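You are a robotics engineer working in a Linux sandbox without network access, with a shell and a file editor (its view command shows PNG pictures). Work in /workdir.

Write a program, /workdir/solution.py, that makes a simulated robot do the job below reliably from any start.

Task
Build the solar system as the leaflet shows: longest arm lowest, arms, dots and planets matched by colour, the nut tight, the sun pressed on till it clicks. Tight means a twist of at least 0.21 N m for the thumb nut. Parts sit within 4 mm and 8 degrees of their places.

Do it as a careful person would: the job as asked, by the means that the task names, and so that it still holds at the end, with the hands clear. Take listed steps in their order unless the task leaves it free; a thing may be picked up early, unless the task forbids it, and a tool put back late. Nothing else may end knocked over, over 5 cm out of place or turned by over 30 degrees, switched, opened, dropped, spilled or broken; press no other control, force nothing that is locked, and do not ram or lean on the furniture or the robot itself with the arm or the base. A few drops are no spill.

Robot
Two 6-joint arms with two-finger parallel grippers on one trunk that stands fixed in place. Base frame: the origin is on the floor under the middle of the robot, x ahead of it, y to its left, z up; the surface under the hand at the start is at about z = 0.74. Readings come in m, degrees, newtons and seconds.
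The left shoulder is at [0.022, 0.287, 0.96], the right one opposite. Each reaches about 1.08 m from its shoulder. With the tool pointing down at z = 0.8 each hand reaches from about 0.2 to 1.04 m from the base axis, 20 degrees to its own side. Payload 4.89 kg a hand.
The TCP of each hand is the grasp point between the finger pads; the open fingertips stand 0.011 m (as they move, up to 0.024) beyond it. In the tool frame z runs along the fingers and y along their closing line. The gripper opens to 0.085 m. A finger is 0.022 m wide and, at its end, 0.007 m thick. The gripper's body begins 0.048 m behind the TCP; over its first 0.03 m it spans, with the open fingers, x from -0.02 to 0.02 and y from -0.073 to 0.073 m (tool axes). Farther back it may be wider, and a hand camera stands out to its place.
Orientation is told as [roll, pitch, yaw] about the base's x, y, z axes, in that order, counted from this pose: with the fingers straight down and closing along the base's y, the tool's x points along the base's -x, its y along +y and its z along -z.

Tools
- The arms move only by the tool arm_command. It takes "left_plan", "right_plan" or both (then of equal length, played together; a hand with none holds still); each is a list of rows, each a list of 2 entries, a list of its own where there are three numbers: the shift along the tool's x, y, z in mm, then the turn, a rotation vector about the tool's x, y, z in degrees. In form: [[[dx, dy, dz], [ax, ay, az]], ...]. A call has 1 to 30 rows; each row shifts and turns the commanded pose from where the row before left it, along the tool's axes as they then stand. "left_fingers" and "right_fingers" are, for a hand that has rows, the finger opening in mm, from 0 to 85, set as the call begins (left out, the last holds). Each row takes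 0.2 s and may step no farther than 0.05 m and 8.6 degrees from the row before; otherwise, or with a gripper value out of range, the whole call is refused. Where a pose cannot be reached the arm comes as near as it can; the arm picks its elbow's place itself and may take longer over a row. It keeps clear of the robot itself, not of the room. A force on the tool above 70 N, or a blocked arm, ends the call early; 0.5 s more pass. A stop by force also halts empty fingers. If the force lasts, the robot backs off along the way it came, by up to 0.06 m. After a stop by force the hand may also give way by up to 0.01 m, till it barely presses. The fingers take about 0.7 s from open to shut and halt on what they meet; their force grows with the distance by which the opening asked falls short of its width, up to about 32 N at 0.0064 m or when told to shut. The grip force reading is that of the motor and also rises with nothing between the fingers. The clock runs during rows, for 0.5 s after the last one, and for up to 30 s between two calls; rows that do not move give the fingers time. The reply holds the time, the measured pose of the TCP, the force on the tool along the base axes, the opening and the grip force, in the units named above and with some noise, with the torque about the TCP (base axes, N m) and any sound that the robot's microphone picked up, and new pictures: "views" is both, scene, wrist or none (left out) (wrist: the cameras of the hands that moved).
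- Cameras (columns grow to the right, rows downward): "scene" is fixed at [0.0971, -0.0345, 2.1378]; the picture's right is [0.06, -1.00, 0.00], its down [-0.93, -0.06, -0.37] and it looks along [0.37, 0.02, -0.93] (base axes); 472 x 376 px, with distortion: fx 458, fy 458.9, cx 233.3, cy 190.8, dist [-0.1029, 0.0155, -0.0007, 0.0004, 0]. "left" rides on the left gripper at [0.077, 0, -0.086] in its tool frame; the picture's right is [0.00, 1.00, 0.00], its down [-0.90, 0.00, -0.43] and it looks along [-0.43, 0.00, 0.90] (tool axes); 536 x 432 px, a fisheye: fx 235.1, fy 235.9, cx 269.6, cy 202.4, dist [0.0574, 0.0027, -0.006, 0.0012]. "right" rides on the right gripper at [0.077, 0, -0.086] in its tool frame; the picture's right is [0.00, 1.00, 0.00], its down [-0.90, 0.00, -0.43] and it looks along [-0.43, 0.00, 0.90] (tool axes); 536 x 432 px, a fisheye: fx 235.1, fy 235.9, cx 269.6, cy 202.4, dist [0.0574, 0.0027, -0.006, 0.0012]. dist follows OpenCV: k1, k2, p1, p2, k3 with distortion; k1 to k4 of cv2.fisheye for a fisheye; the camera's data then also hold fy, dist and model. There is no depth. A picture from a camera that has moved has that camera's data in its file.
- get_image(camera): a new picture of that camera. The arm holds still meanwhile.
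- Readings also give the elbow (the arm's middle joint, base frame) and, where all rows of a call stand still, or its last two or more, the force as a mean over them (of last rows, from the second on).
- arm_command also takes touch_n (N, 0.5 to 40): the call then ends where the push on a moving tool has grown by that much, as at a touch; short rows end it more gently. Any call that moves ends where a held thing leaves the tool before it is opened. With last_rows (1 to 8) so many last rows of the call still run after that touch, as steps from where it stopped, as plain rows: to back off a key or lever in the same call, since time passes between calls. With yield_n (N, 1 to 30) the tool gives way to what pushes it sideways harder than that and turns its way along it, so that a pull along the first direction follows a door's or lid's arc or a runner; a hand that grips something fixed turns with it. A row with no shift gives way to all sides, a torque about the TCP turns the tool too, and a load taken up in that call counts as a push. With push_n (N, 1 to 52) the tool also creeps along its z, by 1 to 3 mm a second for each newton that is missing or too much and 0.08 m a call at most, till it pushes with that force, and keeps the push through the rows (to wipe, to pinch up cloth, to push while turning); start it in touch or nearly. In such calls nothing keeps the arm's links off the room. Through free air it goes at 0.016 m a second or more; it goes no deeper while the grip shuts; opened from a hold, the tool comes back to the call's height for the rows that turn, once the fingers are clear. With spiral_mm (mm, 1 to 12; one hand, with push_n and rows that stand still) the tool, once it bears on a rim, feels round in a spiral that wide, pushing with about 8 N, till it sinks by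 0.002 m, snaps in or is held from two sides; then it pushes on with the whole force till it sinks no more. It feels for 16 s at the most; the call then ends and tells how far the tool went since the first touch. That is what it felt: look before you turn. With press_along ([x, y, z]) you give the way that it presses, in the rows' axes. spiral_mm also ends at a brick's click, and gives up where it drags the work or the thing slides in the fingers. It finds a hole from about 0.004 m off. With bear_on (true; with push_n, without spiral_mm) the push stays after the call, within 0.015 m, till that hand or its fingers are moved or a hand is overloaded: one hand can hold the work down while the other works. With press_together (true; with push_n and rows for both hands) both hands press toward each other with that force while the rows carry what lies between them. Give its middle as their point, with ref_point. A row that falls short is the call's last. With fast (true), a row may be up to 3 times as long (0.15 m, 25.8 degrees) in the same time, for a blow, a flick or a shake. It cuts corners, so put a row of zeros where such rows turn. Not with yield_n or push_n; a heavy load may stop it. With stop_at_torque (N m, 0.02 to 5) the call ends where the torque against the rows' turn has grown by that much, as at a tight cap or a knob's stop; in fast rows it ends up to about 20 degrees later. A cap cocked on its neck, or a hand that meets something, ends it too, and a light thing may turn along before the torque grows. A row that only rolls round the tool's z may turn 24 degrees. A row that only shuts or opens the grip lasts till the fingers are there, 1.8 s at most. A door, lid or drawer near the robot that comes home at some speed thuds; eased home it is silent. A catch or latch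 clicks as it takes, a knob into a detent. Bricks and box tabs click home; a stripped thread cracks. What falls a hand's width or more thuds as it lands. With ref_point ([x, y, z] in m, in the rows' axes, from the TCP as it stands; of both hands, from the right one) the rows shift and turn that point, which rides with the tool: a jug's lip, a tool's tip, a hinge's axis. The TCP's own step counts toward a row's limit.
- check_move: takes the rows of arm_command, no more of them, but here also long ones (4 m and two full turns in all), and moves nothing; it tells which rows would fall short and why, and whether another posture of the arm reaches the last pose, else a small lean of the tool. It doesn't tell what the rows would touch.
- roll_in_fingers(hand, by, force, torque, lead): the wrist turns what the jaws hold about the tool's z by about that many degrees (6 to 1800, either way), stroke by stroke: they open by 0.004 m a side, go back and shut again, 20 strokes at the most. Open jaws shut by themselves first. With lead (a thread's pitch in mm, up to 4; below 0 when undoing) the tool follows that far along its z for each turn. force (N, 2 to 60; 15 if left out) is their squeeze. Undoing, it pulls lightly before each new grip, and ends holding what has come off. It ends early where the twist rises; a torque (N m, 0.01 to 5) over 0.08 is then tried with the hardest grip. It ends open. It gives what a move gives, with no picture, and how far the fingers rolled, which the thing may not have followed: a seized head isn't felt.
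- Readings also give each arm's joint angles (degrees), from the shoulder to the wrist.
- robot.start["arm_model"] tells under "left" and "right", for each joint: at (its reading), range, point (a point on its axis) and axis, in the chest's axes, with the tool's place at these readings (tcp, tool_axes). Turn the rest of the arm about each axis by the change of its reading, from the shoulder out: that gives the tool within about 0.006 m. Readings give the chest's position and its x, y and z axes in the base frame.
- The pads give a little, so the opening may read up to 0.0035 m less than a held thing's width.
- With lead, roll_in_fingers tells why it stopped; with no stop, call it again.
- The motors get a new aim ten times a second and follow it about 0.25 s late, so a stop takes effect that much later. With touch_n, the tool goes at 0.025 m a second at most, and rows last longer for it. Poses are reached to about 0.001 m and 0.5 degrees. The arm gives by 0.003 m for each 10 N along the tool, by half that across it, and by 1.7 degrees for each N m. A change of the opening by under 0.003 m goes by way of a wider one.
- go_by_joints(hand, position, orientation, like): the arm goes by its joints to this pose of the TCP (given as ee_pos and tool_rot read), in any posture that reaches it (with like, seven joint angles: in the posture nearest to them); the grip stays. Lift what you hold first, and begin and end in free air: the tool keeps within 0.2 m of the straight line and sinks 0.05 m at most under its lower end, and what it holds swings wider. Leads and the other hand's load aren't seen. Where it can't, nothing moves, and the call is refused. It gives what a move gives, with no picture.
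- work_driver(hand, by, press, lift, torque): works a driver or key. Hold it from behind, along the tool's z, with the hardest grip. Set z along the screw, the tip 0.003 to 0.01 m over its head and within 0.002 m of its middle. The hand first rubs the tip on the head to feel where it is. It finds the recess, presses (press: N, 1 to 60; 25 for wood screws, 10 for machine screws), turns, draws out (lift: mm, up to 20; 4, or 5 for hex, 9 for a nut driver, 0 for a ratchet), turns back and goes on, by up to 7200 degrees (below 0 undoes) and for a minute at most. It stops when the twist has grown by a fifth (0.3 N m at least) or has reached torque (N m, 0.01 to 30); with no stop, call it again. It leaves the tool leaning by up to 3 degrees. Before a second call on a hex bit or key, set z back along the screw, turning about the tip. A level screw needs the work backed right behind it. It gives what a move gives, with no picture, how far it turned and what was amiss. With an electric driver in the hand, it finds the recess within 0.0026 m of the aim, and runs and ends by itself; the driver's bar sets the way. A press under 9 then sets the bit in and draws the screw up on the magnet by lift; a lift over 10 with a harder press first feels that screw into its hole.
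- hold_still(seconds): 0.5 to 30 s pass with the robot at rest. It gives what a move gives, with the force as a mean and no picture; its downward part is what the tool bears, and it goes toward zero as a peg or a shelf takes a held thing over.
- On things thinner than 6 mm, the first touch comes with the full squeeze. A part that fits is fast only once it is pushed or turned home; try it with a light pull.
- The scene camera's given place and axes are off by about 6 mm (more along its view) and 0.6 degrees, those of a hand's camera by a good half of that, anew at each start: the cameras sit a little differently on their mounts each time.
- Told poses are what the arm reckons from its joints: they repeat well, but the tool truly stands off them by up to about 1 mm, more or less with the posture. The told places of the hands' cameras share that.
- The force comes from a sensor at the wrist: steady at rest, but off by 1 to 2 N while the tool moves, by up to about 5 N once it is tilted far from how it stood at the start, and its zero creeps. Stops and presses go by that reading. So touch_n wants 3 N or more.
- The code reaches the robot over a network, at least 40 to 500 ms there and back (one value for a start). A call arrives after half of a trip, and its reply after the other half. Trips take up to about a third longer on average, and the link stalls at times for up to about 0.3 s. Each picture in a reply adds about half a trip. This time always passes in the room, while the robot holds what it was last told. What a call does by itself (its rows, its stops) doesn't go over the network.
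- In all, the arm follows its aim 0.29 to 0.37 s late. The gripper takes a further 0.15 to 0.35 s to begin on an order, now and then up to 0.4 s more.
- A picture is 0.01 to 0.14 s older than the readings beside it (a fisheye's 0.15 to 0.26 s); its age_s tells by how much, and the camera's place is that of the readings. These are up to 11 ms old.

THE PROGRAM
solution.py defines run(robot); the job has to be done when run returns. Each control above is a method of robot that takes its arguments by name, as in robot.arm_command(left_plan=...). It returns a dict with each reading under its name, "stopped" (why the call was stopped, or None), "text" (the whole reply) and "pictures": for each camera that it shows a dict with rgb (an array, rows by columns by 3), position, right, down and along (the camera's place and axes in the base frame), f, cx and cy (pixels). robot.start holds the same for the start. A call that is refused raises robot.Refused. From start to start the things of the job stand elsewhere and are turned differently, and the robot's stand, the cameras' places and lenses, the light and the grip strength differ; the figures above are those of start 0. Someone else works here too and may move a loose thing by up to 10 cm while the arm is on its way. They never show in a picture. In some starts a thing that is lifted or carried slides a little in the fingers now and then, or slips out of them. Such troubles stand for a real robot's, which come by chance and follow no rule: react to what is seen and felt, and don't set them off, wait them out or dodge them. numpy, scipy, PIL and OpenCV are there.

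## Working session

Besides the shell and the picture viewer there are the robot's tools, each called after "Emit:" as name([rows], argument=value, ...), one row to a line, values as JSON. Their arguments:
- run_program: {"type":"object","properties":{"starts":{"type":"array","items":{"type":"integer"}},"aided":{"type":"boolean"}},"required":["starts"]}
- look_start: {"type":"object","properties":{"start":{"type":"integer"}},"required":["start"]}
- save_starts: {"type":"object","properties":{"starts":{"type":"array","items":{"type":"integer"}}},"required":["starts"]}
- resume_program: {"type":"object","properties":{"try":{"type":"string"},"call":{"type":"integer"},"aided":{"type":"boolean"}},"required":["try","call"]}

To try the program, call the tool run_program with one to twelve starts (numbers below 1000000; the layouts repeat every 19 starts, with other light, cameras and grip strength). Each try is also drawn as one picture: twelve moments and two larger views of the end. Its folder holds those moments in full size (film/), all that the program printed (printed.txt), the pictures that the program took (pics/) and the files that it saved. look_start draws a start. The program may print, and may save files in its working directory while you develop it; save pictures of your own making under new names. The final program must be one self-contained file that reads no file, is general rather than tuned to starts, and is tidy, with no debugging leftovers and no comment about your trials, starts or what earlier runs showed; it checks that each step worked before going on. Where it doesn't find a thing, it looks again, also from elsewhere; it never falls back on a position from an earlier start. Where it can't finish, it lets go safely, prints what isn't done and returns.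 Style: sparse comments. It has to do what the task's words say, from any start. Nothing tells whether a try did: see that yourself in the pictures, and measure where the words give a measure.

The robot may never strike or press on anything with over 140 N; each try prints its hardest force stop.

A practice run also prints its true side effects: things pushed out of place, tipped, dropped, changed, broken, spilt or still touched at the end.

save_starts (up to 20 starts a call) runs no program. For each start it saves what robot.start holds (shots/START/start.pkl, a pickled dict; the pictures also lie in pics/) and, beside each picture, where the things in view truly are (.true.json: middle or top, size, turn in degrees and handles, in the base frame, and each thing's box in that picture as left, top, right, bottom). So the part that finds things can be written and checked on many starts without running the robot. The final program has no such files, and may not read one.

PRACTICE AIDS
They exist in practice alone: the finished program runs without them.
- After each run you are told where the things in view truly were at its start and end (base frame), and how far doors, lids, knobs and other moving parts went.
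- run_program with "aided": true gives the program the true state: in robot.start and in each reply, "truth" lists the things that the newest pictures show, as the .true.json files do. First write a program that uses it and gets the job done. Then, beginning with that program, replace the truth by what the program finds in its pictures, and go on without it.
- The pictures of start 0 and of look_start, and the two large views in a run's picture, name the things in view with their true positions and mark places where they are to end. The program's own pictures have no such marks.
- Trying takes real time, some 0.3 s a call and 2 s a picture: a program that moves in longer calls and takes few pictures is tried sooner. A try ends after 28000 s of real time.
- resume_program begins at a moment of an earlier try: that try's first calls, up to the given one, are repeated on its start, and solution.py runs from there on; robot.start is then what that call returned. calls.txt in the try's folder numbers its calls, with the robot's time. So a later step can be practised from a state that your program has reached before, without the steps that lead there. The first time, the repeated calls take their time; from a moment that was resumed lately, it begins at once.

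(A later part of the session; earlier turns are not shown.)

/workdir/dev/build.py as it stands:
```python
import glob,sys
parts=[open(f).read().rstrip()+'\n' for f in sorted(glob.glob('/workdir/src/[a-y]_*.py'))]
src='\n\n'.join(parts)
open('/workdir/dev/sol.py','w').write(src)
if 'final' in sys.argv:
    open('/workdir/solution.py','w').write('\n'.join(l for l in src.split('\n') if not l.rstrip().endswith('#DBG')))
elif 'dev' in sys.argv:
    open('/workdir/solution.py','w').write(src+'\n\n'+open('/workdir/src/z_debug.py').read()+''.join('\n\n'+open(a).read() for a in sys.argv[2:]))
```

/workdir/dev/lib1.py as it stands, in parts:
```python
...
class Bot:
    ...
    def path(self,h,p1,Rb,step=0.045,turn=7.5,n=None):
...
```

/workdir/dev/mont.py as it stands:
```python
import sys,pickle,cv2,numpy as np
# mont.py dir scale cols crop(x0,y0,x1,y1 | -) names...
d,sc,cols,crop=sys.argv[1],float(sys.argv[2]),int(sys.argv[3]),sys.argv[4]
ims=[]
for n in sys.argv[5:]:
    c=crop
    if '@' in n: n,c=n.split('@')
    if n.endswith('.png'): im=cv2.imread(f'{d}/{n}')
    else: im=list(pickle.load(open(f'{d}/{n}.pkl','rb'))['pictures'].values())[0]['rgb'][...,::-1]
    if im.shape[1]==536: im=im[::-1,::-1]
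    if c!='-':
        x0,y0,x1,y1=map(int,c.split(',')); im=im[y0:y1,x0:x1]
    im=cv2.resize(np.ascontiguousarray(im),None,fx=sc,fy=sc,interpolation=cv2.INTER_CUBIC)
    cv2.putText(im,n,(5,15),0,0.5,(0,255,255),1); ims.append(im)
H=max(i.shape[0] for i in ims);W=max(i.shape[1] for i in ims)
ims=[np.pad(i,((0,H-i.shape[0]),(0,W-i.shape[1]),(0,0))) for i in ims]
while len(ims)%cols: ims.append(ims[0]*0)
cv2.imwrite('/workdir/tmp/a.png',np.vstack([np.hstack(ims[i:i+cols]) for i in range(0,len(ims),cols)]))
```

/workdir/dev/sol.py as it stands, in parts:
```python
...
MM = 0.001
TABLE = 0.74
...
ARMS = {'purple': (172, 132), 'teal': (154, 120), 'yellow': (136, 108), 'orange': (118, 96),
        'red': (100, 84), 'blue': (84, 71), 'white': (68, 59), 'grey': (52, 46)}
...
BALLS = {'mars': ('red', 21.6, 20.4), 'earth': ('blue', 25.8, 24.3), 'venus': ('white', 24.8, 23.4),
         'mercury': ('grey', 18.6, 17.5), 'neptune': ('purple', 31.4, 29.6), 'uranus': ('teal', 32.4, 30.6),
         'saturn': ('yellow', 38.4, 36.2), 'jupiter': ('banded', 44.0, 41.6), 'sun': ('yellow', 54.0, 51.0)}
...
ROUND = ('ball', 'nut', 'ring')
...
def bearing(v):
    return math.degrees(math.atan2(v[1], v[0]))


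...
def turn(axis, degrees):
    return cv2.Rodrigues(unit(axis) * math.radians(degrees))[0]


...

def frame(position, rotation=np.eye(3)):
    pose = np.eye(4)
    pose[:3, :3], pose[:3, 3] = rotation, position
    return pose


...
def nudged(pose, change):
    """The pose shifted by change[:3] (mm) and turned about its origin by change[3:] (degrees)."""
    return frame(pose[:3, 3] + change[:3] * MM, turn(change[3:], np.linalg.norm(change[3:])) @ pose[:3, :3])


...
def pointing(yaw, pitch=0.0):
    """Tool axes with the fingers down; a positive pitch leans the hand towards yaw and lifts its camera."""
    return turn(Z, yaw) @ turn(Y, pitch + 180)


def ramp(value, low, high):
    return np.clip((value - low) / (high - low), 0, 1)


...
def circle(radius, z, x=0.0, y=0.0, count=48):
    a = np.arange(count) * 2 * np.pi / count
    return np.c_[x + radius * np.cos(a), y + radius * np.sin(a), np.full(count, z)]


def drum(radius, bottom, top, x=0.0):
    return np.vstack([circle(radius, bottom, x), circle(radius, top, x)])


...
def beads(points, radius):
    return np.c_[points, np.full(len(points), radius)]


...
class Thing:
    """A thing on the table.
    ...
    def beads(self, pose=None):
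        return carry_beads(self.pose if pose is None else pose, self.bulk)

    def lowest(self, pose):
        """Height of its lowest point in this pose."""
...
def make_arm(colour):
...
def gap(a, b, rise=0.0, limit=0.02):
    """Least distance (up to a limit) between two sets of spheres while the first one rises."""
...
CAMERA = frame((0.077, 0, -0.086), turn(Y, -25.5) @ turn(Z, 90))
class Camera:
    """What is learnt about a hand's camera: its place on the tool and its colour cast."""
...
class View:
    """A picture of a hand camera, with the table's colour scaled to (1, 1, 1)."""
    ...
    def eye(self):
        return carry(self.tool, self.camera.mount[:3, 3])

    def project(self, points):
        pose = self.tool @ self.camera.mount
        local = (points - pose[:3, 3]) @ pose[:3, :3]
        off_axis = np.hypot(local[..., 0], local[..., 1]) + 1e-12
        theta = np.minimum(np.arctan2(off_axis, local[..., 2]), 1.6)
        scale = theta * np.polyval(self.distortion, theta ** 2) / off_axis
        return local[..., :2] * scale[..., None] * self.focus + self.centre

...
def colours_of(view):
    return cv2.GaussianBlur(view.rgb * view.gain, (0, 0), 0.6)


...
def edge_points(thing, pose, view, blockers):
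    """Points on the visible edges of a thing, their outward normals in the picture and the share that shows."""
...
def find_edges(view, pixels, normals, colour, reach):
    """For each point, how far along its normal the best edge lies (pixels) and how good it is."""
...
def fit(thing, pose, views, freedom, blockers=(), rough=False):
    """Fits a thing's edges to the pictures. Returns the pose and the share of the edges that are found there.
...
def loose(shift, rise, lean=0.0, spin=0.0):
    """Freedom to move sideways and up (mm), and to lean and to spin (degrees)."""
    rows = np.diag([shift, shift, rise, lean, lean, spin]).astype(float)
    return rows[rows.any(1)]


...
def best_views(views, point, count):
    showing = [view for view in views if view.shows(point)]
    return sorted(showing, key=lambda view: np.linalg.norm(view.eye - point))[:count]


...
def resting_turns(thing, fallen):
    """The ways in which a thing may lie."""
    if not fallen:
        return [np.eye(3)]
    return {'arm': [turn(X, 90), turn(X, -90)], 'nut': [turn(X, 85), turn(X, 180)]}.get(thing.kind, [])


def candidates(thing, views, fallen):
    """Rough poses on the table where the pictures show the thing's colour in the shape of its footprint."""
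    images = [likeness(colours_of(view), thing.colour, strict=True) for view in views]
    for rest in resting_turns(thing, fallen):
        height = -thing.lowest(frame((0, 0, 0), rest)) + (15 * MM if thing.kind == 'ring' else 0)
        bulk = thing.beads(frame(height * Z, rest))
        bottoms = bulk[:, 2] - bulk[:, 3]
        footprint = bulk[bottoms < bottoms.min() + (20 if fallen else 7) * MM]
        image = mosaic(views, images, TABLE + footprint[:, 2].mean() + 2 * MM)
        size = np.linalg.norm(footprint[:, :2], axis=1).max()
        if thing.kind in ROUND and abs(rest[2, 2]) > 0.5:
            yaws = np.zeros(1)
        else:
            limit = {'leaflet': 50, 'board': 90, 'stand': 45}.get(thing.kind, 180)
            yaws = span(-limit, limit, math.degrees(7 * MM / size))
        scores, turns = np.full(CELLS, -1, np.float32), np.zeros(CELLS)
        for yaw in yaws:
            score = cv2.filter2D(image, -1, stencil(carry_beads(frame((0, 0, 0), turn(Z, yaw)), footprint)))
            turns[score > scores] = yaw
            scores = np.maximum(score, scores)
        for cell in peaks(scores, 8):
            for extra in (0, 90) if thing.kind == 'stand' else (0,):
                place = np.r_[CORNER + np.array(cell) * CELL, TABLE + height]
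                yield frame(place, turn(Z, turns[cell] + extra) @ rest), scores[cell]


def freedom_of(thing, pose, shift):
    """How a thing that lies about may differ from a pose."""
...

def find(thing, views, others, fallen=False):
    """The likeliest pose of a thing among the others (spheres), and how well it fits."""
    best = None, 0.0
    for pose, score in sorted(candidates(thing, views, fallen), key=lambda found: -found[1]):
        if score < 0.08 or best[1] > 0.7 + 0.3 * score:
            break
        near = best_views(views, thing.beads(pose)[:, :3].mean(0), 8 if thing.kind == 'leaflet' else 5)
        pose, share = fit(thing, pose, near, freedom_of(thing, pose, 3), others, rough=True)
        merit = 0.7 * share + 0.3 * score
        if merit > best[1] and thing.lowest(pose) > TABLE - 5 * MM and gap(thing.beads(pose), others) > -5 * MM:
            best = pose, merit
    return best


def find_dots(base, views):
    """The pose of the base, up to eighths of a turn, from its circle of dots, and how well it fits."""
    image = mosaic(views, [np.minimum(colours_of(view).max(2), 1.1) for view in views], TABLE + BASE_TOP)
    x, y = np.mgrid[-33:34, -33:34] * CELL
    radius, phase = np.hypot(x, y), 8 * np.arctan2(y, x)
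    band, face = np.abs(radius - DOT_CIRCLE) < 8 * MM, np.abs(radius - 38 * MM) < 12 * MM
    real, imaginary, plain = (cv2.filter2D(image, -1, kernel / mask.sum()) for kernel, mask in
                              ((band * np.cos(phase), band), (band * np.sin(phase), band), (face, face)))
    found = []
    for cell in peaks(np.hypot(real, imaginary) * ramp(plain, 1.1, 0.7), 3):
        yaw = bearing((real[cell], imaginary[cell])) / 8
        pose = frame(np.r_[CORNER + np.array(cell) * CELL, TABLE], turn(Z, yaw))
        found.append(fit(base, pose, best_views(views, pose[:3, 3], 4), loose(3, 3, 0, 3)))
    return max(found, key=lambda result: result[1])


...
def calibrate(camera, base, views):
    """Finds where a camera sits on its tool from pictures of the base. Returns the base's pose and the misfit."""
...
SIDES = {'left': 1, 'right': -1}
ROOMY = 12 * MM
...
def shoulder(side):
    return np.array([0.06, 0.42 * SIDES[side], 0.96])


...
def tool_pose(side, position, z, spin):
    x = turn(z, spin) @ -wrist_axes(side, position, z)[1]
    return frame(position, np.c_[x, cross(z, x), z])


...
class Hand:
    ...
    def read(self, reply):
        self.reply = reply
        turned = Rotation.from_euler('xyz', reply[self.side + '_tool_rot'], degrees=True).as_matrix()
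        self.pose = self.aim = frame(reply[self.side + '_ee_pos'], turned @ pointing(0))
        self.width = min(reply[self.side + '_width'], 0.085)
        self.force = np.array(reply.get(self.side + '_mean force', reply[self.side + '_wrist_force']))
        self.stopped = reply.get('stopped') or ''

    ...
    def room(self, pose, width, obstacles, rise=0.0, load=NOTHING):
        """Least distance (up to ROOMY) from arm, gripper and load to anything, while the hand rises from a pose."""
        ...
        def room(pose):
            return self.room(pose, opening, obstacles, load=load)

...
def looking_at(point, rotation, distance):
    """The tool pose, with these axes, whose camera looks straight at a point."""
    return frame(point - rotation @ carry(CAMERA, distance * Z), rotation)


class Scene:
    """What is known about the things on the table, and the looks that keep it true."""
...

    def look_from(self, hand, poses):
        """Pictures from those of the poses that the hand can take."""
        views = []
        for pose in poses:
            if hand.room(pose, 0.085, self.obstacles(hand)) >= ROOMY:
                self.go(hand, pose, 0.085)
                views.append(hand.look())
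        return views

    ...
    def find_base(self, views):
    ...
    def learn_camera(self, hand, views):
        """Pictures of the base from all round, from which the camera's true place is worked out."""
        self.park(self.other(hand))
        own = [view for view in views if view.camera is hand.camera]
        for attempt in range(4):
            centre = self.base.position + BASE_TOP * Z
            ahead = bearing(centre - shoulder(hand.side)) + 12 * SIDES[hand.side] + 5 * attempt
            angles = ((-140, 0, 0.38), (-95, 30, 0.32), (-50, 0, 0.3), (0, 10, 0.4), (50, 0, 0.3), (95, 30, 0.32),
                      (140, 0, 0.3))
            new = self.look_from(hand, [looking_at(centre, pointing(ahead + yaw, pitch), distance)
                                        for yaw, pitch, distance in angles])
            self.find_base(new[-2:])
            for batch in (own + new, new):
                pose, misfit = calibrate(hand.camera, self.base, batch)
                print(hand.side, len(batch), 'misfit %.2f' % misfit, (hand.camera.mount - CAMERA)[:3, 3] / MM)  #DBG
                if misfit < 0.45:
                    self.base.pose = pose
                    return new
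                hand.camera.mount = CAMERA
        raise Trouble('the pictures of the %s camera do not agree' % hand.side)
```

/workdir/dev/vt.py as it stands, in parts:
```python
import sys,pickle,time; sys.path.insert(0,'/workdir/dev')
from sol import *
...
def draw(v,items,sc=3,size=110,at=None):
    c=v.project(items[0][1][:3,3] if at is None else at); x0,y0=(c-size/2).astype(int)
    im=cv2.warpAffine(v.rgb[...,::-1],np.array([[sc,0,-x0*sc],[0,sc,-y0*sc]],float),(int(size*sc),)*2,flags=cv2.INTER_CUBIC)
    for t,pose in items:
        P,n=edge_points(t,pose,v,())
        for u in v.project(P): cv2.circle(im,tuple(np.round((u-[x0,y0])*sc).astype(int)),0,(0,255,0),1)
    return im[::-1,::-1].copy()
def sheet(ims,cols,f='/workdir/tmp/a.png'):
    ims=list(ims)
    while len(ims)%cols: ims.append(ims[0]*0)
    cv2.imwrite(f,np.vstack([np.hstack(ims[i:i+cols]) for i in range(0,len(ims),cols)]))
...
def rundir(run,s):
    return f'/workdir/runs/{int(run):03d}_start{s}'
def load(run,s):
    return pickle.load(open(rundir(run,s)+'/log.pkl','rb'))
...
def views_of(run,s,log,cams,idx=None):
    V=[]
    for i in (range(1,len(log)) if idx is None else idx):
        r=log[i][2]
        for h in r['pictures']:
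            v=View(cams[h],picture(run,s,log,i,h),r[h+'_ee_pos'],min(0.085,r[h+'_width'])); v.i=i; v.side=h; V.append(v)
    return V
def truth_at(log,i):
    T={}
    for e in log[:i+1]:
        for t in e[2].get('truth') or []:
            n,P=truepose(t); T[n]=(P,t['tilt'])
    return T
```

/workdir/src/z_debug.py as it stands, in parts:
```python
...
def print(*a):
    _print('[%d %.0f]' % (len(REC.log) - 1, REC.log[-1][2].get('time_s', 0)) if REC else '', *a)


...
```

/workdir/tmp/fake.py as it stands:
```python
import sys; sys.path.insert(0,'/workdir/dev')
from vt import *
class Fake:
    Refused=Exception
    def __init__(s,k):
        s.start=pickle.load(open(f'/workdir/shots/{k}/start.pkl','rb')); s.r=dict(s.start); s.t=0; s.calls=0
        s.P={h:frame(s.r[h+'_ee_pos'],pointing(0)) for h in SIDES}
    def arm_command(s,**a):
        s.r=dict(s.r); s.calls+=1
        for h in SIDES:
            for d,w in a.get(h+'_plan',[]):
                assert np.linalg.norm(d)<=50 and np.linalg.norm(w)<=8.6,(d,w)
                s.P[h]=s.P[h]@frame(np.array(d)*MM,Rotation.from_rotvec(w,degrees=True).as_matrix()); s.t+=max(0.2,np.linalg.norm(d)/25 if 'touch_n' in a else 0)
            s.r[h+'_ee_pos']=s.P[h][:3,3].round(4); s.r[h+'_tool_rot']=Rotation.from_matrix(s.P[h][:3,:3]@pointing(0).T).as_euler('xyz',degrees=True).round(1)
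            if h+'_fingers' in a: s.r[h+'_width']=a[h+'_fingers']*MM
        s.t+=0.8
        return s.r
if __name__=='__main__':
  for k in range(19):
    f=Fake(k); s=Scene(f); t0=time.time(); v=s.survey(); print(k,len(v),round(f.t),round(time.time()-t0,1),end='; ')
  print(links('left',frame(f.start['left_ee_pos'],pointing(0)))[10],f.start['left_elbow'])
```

```bash
cd /workdir
python3 - <<'E'
s=open('src/c_finding.py').read()
a=s.index('def find(thing'); b=s.index('def find_dots')
s=s[:a]+'''def likeliest(thing, guesses, views, others):
    """The guess that fits the pictures best and leaves room for the other things (spheres), and its merit."""
    best = None, 0.0
    for pose, score in guesses:
        if score < 0.08 or best[1] > 0.7 + 0.3 * score:
            break
        near = best_views(views, thing.beads(pose)[:, :3].mean(0), 8 if thing.kind == 'leaflet' else 5)
        pose, share = fit(thing, pose, near, freedom_of(thing, pose, 3), others, rough=True)
        merit = 0.7 * share + 0.3 * score
        if merit > best[1] and thing.lowest(pose) > TABLE - 4 * MM and gap(thing.beads(pose), others) > -6 * MM:
            best = pose, merit
    return best


'''+s[b:]
open('src/c_finding.py','w').write(s)
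s=open('src/e_scene.py').read()
a=s.index('            ahead = bearing'); b=s.index('            self.find_base(new')
s=s[:a]+'''            angles = ((-150, 0.38), (-100, 0.3), (-50, 0.3), (0, 0.4), (50, 0.3), (100, 0.38), (150, 0.3))
            new = self.look_from(hand, [self.viewpoint(hand, centre, spin * (1 - 0.1 * attempt), distance)
                                        for spin, distance in angles])
'''+s[b:]
s=s.replace('''    def look_from(''','''    def viewpoint(self, hand, point, spin, distance):
        """A pose from which the camera looks down on a point, leaning towards the shoulder no more than it must."""
        obstacles = self.obstacles(hand)
        for lean in range(0, 61, 10):
            z = pointing(bearing(shoulder(hand.side) - point), lean)[:, 2]
            pose = frame(point)
            for _ in range(3):
                pose = looking_at(point, tool_pose(hand.side, pose[:3, 3], z, spin)[:3, :3], distance)
            if hand.room(pose, 0.085, obstacles, 0.02) >= ROOMY:
                break
        return pose

    def look_from(''')
s+='''
    def find(self, views):
        """Looks in the pictures for all things whose place is not known. The surest are settled first."""
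        for fallen, leasts in ((False, (0.75, 0.65, 0.55)), (True, (0.55, 0.45, 0.38))):
            guesses = {thing: sorted(candidates(thing, views, fallen), key=lambda guess: -guess[1])
                       for thing in self.things.values() if thing.pose is None}
            for least, thing in itertools.product(leasts, guesses):
                if thing.pose is None:
                    pose, merit = likeliest(thing, guesses[thing], views, self.beads())
                    if merit > (least if thing.kind in ROUND else max(0.4, least - 0.12)):
                        thing.pose, thing.axis_known = pose, thing.kind != 'ball'
                        thing.merit = merit  #DBG
'''
open('src/e_scene.py','w').write(s)
s=open('src/c_finding.py').read()
s=s.replace('''    if not fallen:
        return [np.eye(3)]
    return {'arm': [turn(X, 90), turn(X, -90)], 'nut': [turn(X, 85), turn(X, 180)]}.get(thing.kind, [])''','''    tipped = {'arm': (90, -90), 'nut': (85, 180)}.get(thing.kind, ()) if fallen else ()
    return [turn(X, degrees) for degrees in (0, *tipped)]''')
s=s.replace("(20 if fallen else 7) * MM","(7 if rest[2, 2] > 0.5 else 20) * MM")
open('src/c_finding.py','w').write(s)
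E
cat > tmp/t4.py <<'E'
import sys; sys.path.insert(0,'/workdir/dev')
from vt import *
import sol
class R: pass
def scene_of(run,s,upto=None):
    log=load(run,s); r=R(); r.start=log[0][2]; sc=Scene(r); cams={h.side:h.camera for h in sc.hands}
    V=views_of(run,s,log,cams,range(1,upto or len(log))); sc.find_base(V[:12])
    for c in cams.values():
        p,m=calibrate(c,sc.base,[v for v in V if v.camera is c]); sc.base.pose=p
    return log,sc,V
if __name__=='__main__':
  ims=[]
  for a in sys.argv[1:]:
    run,s=a.split(':')
    log,sc,V=scene_of(run,s,min(56,len(load(run,s)))); t0=time.time(); sc.find(V); tr=truth_at(log,V[-1].i); o=[]
    for n,t in sc.things.items():
        if n=='base': continue
        if t.pose is None: o.append(n+' MISSING'); continue
        e=(t.pose-tr[n][0])[:3,3]*1000 if n in tr else np.zeros(3)
        if t.merit<0.62 or np.abs(e).max()>2.2: o.append('%s %.2f %s'%(n,t.merit,e.round(1) if e.any() else ''))
        if n in ('grey arm','mercury','nut','sun','stand','ring','board','leaflet'):
            c=t.beads()[:,:3].mean(0); k={'board':1,'leaflet':0.5,'grey arm':2}.get(n,2.5)
            ims.append(draw((best_views(V,c,1)+V)[0],[(t,t.pose)],k,180/k,at=c))
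    print(s,'%.0fs'%(time.time()-t0),'; '.join(o))
  sheet(ims,8)
E
python3 dev/build.py; python3 tmp/t4.py 9:1 9:2 9:5 9:6 9:7 9:8 9:9 9:10 9:11
```

```text
[ WARN:0@0.271] global loadsave.cpp:275 findDecoder imread_('/workdir/runs/009_start1/pics/003_left.png'): can't open/read file: check file path/integrity
Traceback (most recent call last):
  File "/workdir/tmp/t4.py", line 15, in <module>
    log,sc,V=scene_of(run,s,min(56,len(load(run,s)))); t0=time.time(); sc.find(V); tr=truth_at(log,V[-1].i); o=[]
             ~~~~~~~~^^^^^^^^^^^^^^^^^^^^^^^^^^^^^^^^
  File "/workdir/tmp/t4.py", line 7, in scene_of
    V=views_of(run,s,log,cams,range(1,upto or len(log))); sc.find_base(V[:12])
  File "/workdir/dev/vt.py", line 35, in views_of
    v=View(cams[h],picture(run,s,log,i,h),r[h+'_ee_pos'],min(0.085,r[h+'_width'])); v.i=i; v.side=h; V.append(v)
                   ~~~~~~~^^^^^^^^^^^^^^^
  File "/workdir/dev/vt.py", line 29, in picture
    return dict(log[i][2]['pictures'][h],rgb=cv2.imread(rundir(run,s)+f'/pics/{i:03d}_{h}.png')[...,::-1])
                                             ~~~~~~~~~~~~~~~~~~~~~~~~~~~~~~~~~~~~~~~~~~~~~~~~~~^^^^^^^^^^
TypeError: 'NoneType' object is not subscriptable
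```

View /workdir/tmp/a.png

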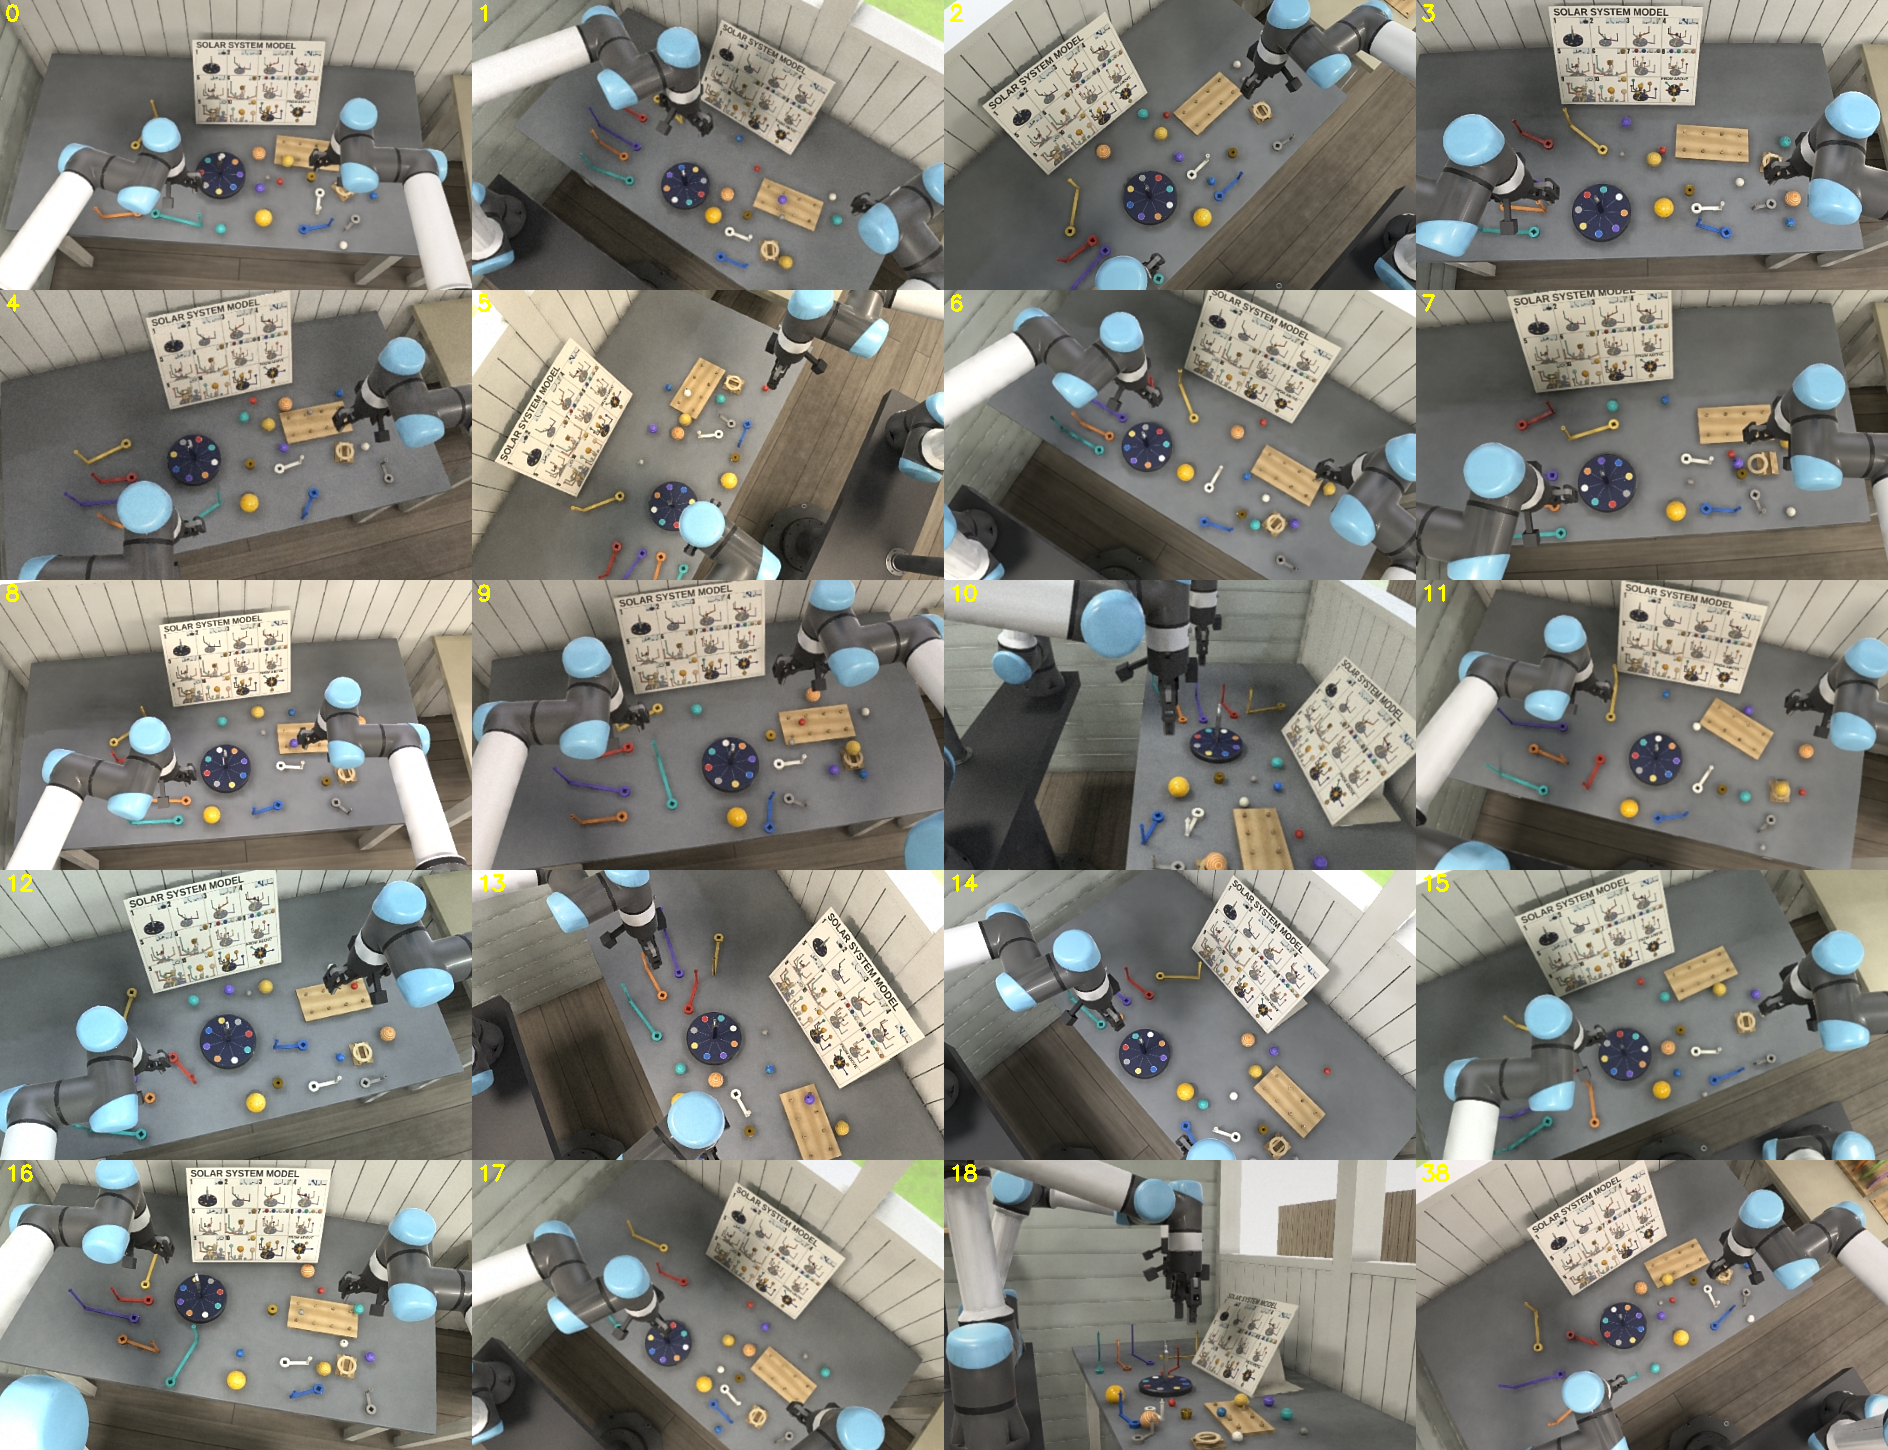

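```bash
cd /workdir && ls runs/009_start1/pics | grep png | tr '\n' ' '; ls runs/009_start1
```

```text
000_left.png 000_right.png 000_scene.png 004_left.png 006_left.png 009_left.png 011_left.png 014_left.png 017_left.png 021_right.png 023_right.png 026_right.png 028_right.png 031_right.png 034_right.png 037_right.png 039_right.png 042_right.png 045_right.png 047_right.png 050_right.png 053_right.png 058_left.png 060_left.png 063_left.png 066_left.png 068_left.png 071_left.png 073_left.png calls.txt
film
film.png
log.pkl
pics
printed.txt
solution.py
```

```bash
cd /workdir && python3 - <<'E'
s=open('dev/vt.py').read()
s=s.replace('''    return dict(log[i][2]['pictures'][h],rgb=cv2.imread(rundir(run,s)+f'/pics/{i:03d}_{h}.png')[...,::-1])''','''    files=sorted(glob.glob(rundir(run,s)+f'/pics/*_{h}.png'),key=lambda f:int(os.path.basename(f).split('_')[0]))
    return dict(log[i][2]['pictures'][h],rgb=cv2.imread(files[sum(h in e[2]['pictures'] for e in log[:i])])[...,::-1])''')
open('dev/vt.py','w').write(s)
E
python3 tmp/t4.py 9:1 9:2 9:5 9:6 9:7 9:8 9:9 9:10 9:11
```

```text
1 15s 
2 16s mercury 0.51 
5 13s ring 0.61 [-1.1 -0.3  0.3]
6 16s mercury 0.53 
7 15s 
8 18s leaflet 0.60 ; ring 0.38 [249.5 269.2  -6.4]
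9 16s saturn 0.62 [-0.5 -0.4  0. ]
10 19s leaflet 0.59 ; ring 0.60 [-0.6 -0.6 -1.1]; jupiter MISSING
11 17s ring 0.60 [ 0.  -0.  -1.3]; saturn 0.62 [0.1 0.2 1.6]; mercury 0.53 
```

View /workdir/tmp/a.png

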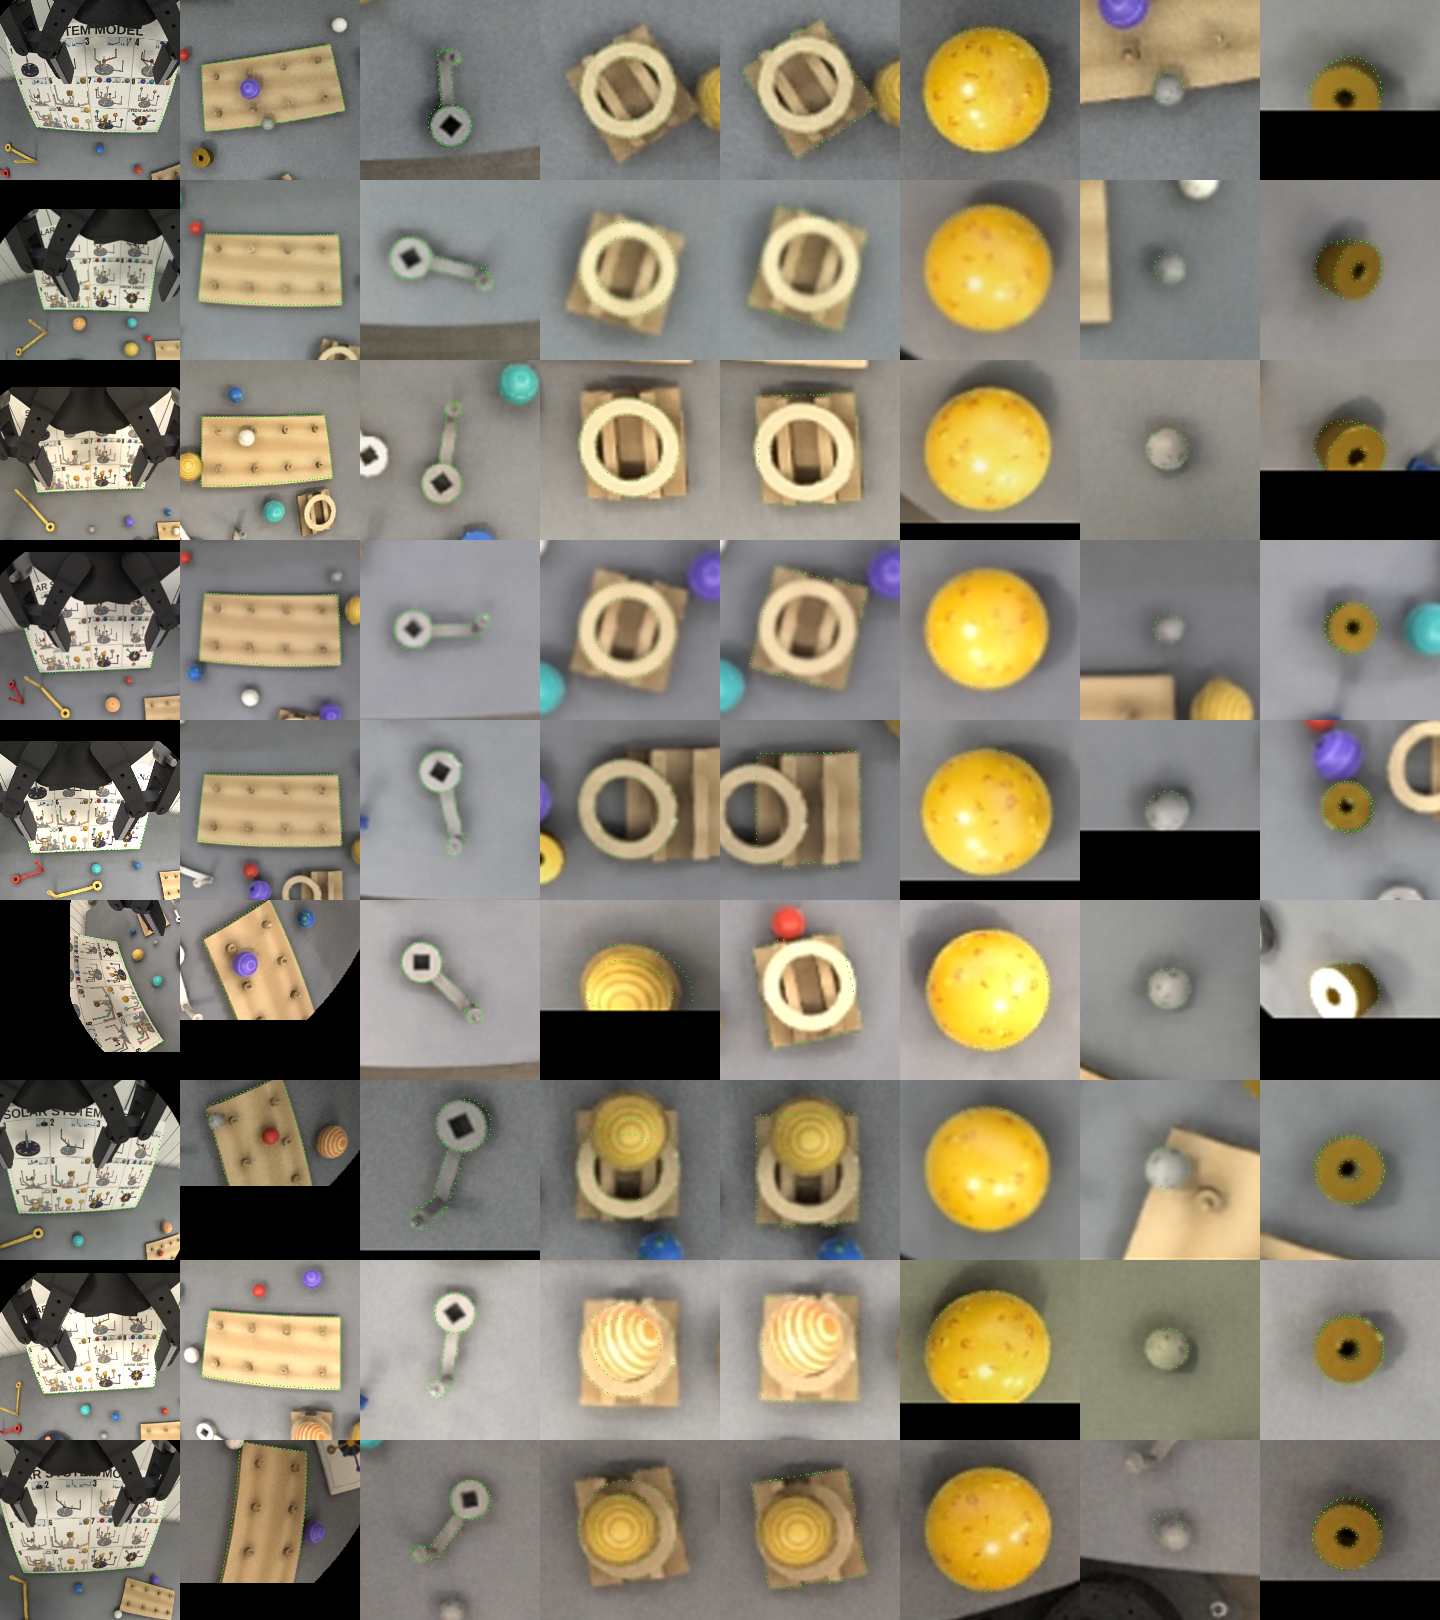

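```bash
cd /workdir && cat > tmp/t5.py <<'E'
import sys; sys.path.insert(0,'/workdir/tmp')
from t4 import *
import sol
D=[]
for s in (1,2,5,6,7,8,9,11):
    log,sc,V=scene_of(9,s); sc.find(V); tr=truth_at(log,99)
    D.append(({n:t.pose for n,t in sc.things.items()},V,tr))
# close-ups of start 0
cams={h:Camera() for h in SIDES}
cams['left'].mount=nudged(CAMERA,np.array([2.09,-1.16,-1.62,-0.26,-0.04,0.34])); cams['right'].mount=nudged(CAMERA,np.array([-2.53,1.09,5.93,-0.04,0.03,0.02]))
V=[]
for f in sorted(glob.glob('/workdir/runs/006_start0/survey*.pkl'))+glob.glob('/workdir/runs/004_start0/*.pkl'):
    for h,p in pickle.load(open(f,'rb'))['pictures'].items():
        v=View(cams[h],p,np.zeros(3)+1,0.085); v=View(cams[h],p,p['position']-v.tool[:3,:3]@CAMERA[:3,3],0.085); V.append(v)
r=R(); r.start=log[0][2]; sc=Scene(r); sc.find_base(V); sc.find(V)
D.append(({n:t.pose for n,t in sc.things.items()},V,{}))
pickle.dump(D,open('/workdir/tmp/D.pkl','wb'))
E
python3 tmp/t5.py; rm tmp/W0.pkl; cat > tmp/t6.py <<'E'
import sys; sys.path.insert(0,'/workdir/dev')
from vt import *
import sol
sol.colours_of=functools.lru_cache(maxsize=60)(sol.colours_of.__wrapped__)
D=pickle.load(open('/workdir/tmp/D.pkl','rb'))
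def score(t,name,free,ontable=False,upright=True):
    tot=n=0; zs=[]
    for P,V,tr in D:
        if P[name] is None or (upright and name in tr and tr[name][1]>3): continue
        p=P[name].copy()
        if ontable: p=frame((*p[:2,3],TABLE+t.foot),np.eye(3))
        vs=best_views(V,t.beads(p)[:,:3].mean(0),5)
        p,sh=fit(t,p,vs,free); zs.append(p[2,3]-TABLE)
        for v in vs:
            pts,nr=edge_points(t,p,v,())
            if len(pts)<6: continue
            o,q=find_edges(v,v.project(pts),nr,t.colour,1.5); tot+=(ramp(q,.15,.4)*np.exp(-(o/0.6)**2)).sum(); n+=len(o)
    return tot/n,np.array(zs)*1000
def scan(make,x,name,free,steps=(1,0.5,0.25),**k):
    x=np.array(x,float); b=score(make(*x),name,free,**k)
    for st in steps:
        for i in range(len(x)):
            for sg in (1,-1):
                while True:
                    y=x.copy(); y[i]+=sg*st; c=score(make(*y),name,free,**k)
                    if c[0]>b[0]: x,b=y,c
                    else: break
    print(name,x,round(b[0],3),b[1].round(1))
scan(lambda r,k,r2,h,hole:Thing('nut','nut','yellow',[drum(r,10-k,10),drum(r2,10-h,10-k)],[circle(r,10),circle(hole,10)[::-1]],[[[0,0,0,10]]],foot=h-10),(15,10,13,20,4.5),'nut',loose(3,0.5),ontable=True)
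for n,(c,d,h) in BALLS.items():
    if n!='saturn': scan(lambda r:Thing(n,'ball',c,[],[],[[[0,0,0,10]]],r,0.89*r),[d/2],n,loose(3,3),steps=(.3,.1))
scan(lambda r,rf,a,b:Thing('saturn','ball','yellow',[drum(rf,a,b)],[],[[[0,0,0,10]]],r,.89*r),(19.2,22.5,-4,-2),'saturn',loose(3,3))
scan(lambda a,b:Thing('ring','ring','wood',[],[circle(a,2),circle(b,2)[::-1]],[[[0,0,0,10]]]),(29,19.8),'ring',loose(3,3),steps=(.3,.1))
def arm(c):
    def f(reach,tip):
        sol.ARMS[c]=(reach,tip); return make_arm(c)
    return f
for c in ARMS: scan(arm(c),ARMS[c],c+' arm',loose(3,.3,0,2),steps=(1,.5))
E
python3 tmp/t6.py
```

```text
nut [14.75 13.5  13.   22.    4.  ] 0.665 [12.5 12.  12.  12.3 12.2 12.2 11.8 12.1 14.5]
mars [10.6] 0.793 [ 9.8 10.  10.1  9.5  9.1  8.8 19.2  9.3 10.8]
earth [12.6] 0.583 [12.3 11.9 10.2 12.  13.3 12.9 11.3 11.7 12.6]
venus [12.3] 0.763 [12.3 13.1 21.8 11.9 11.5 12.  11.4 11.5 13.5]
mercury [9.4] 0.462 [17.8  8.1  7.8  8.5  6.3  7.4 16.4  4.3  4.5]
neptune [15.2] 0.688 [24.5 14.7 14.2 14.7 24.8 14.1 14.5 16. ]
uranus [15.7] 0.731 [15.8 16.  15.4 15.6 15.9 16.  15.8 15.  15.3]
jupiter [22.] 0.797 [20.1 20.4 20.3 20.4 21.7 21.7 20.7 20.4 22. ]
sun [27.] 0.765 [23.7 23.7 24.  23.5 24.2 24.  24.1 24.  25.3]
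saturn [19.2  22.5  -3.25 -2.5 ] 0.535 [17.4 17.1 16.8 17.5 18.5 36.  29.2]
ring [29.  19.7] 0.647 [16.9 16.9 17.3 17.1 11.8 16.3 15.7 18.7]
purple arm [172. 132.] 0.644 [ 0.5  1.1  1.   0.3  0.8  0.7  0.6  0.2 -0.1]
teal arm [153.5 120.5] 0.618 [0.7 0.9 0.2 0.4 0.7 0.5 0.6 0.3 1. ]
yellow arm [136. 108.] 0.607 [0.9 0.7 0.1 0.1 0.2 0.6 0.9 0.5 1.5]
orange arm [118.  95.] 0.666 [0.3 0.4 0.4 0.4 0.6 0.2 0.3 0.5 0.6]
red arm [99.5 83.5] 0.637 [ 0.5  0.7  0.3 -0.1  0.5 -0.1  0.6  0.1  0.8]
blue arm [83.  70.5] 0.594 [ 0.   0.2  0.3  0.4  0.   0.   0.2 -0.4  1.2]
white arm [68. 60.] 0.621 [-0.4 -0.  -0.2  0.3 -0.1  0.5 -0.3 -0.   1.6]
grey arm [51.5 46. ] 0.603 [-0.  -0.3 -0.  -0.1 -0.4 -0.  -0.1 -0.2  1. ]
```

```bash
cd /workdir && python3 dev/mont.py runs/008_start19 5 4 220,180,320,280 nut1 nut0 sat1 sat0 mer1 mer0 jup0 earth0
```

```text
(no output)
```

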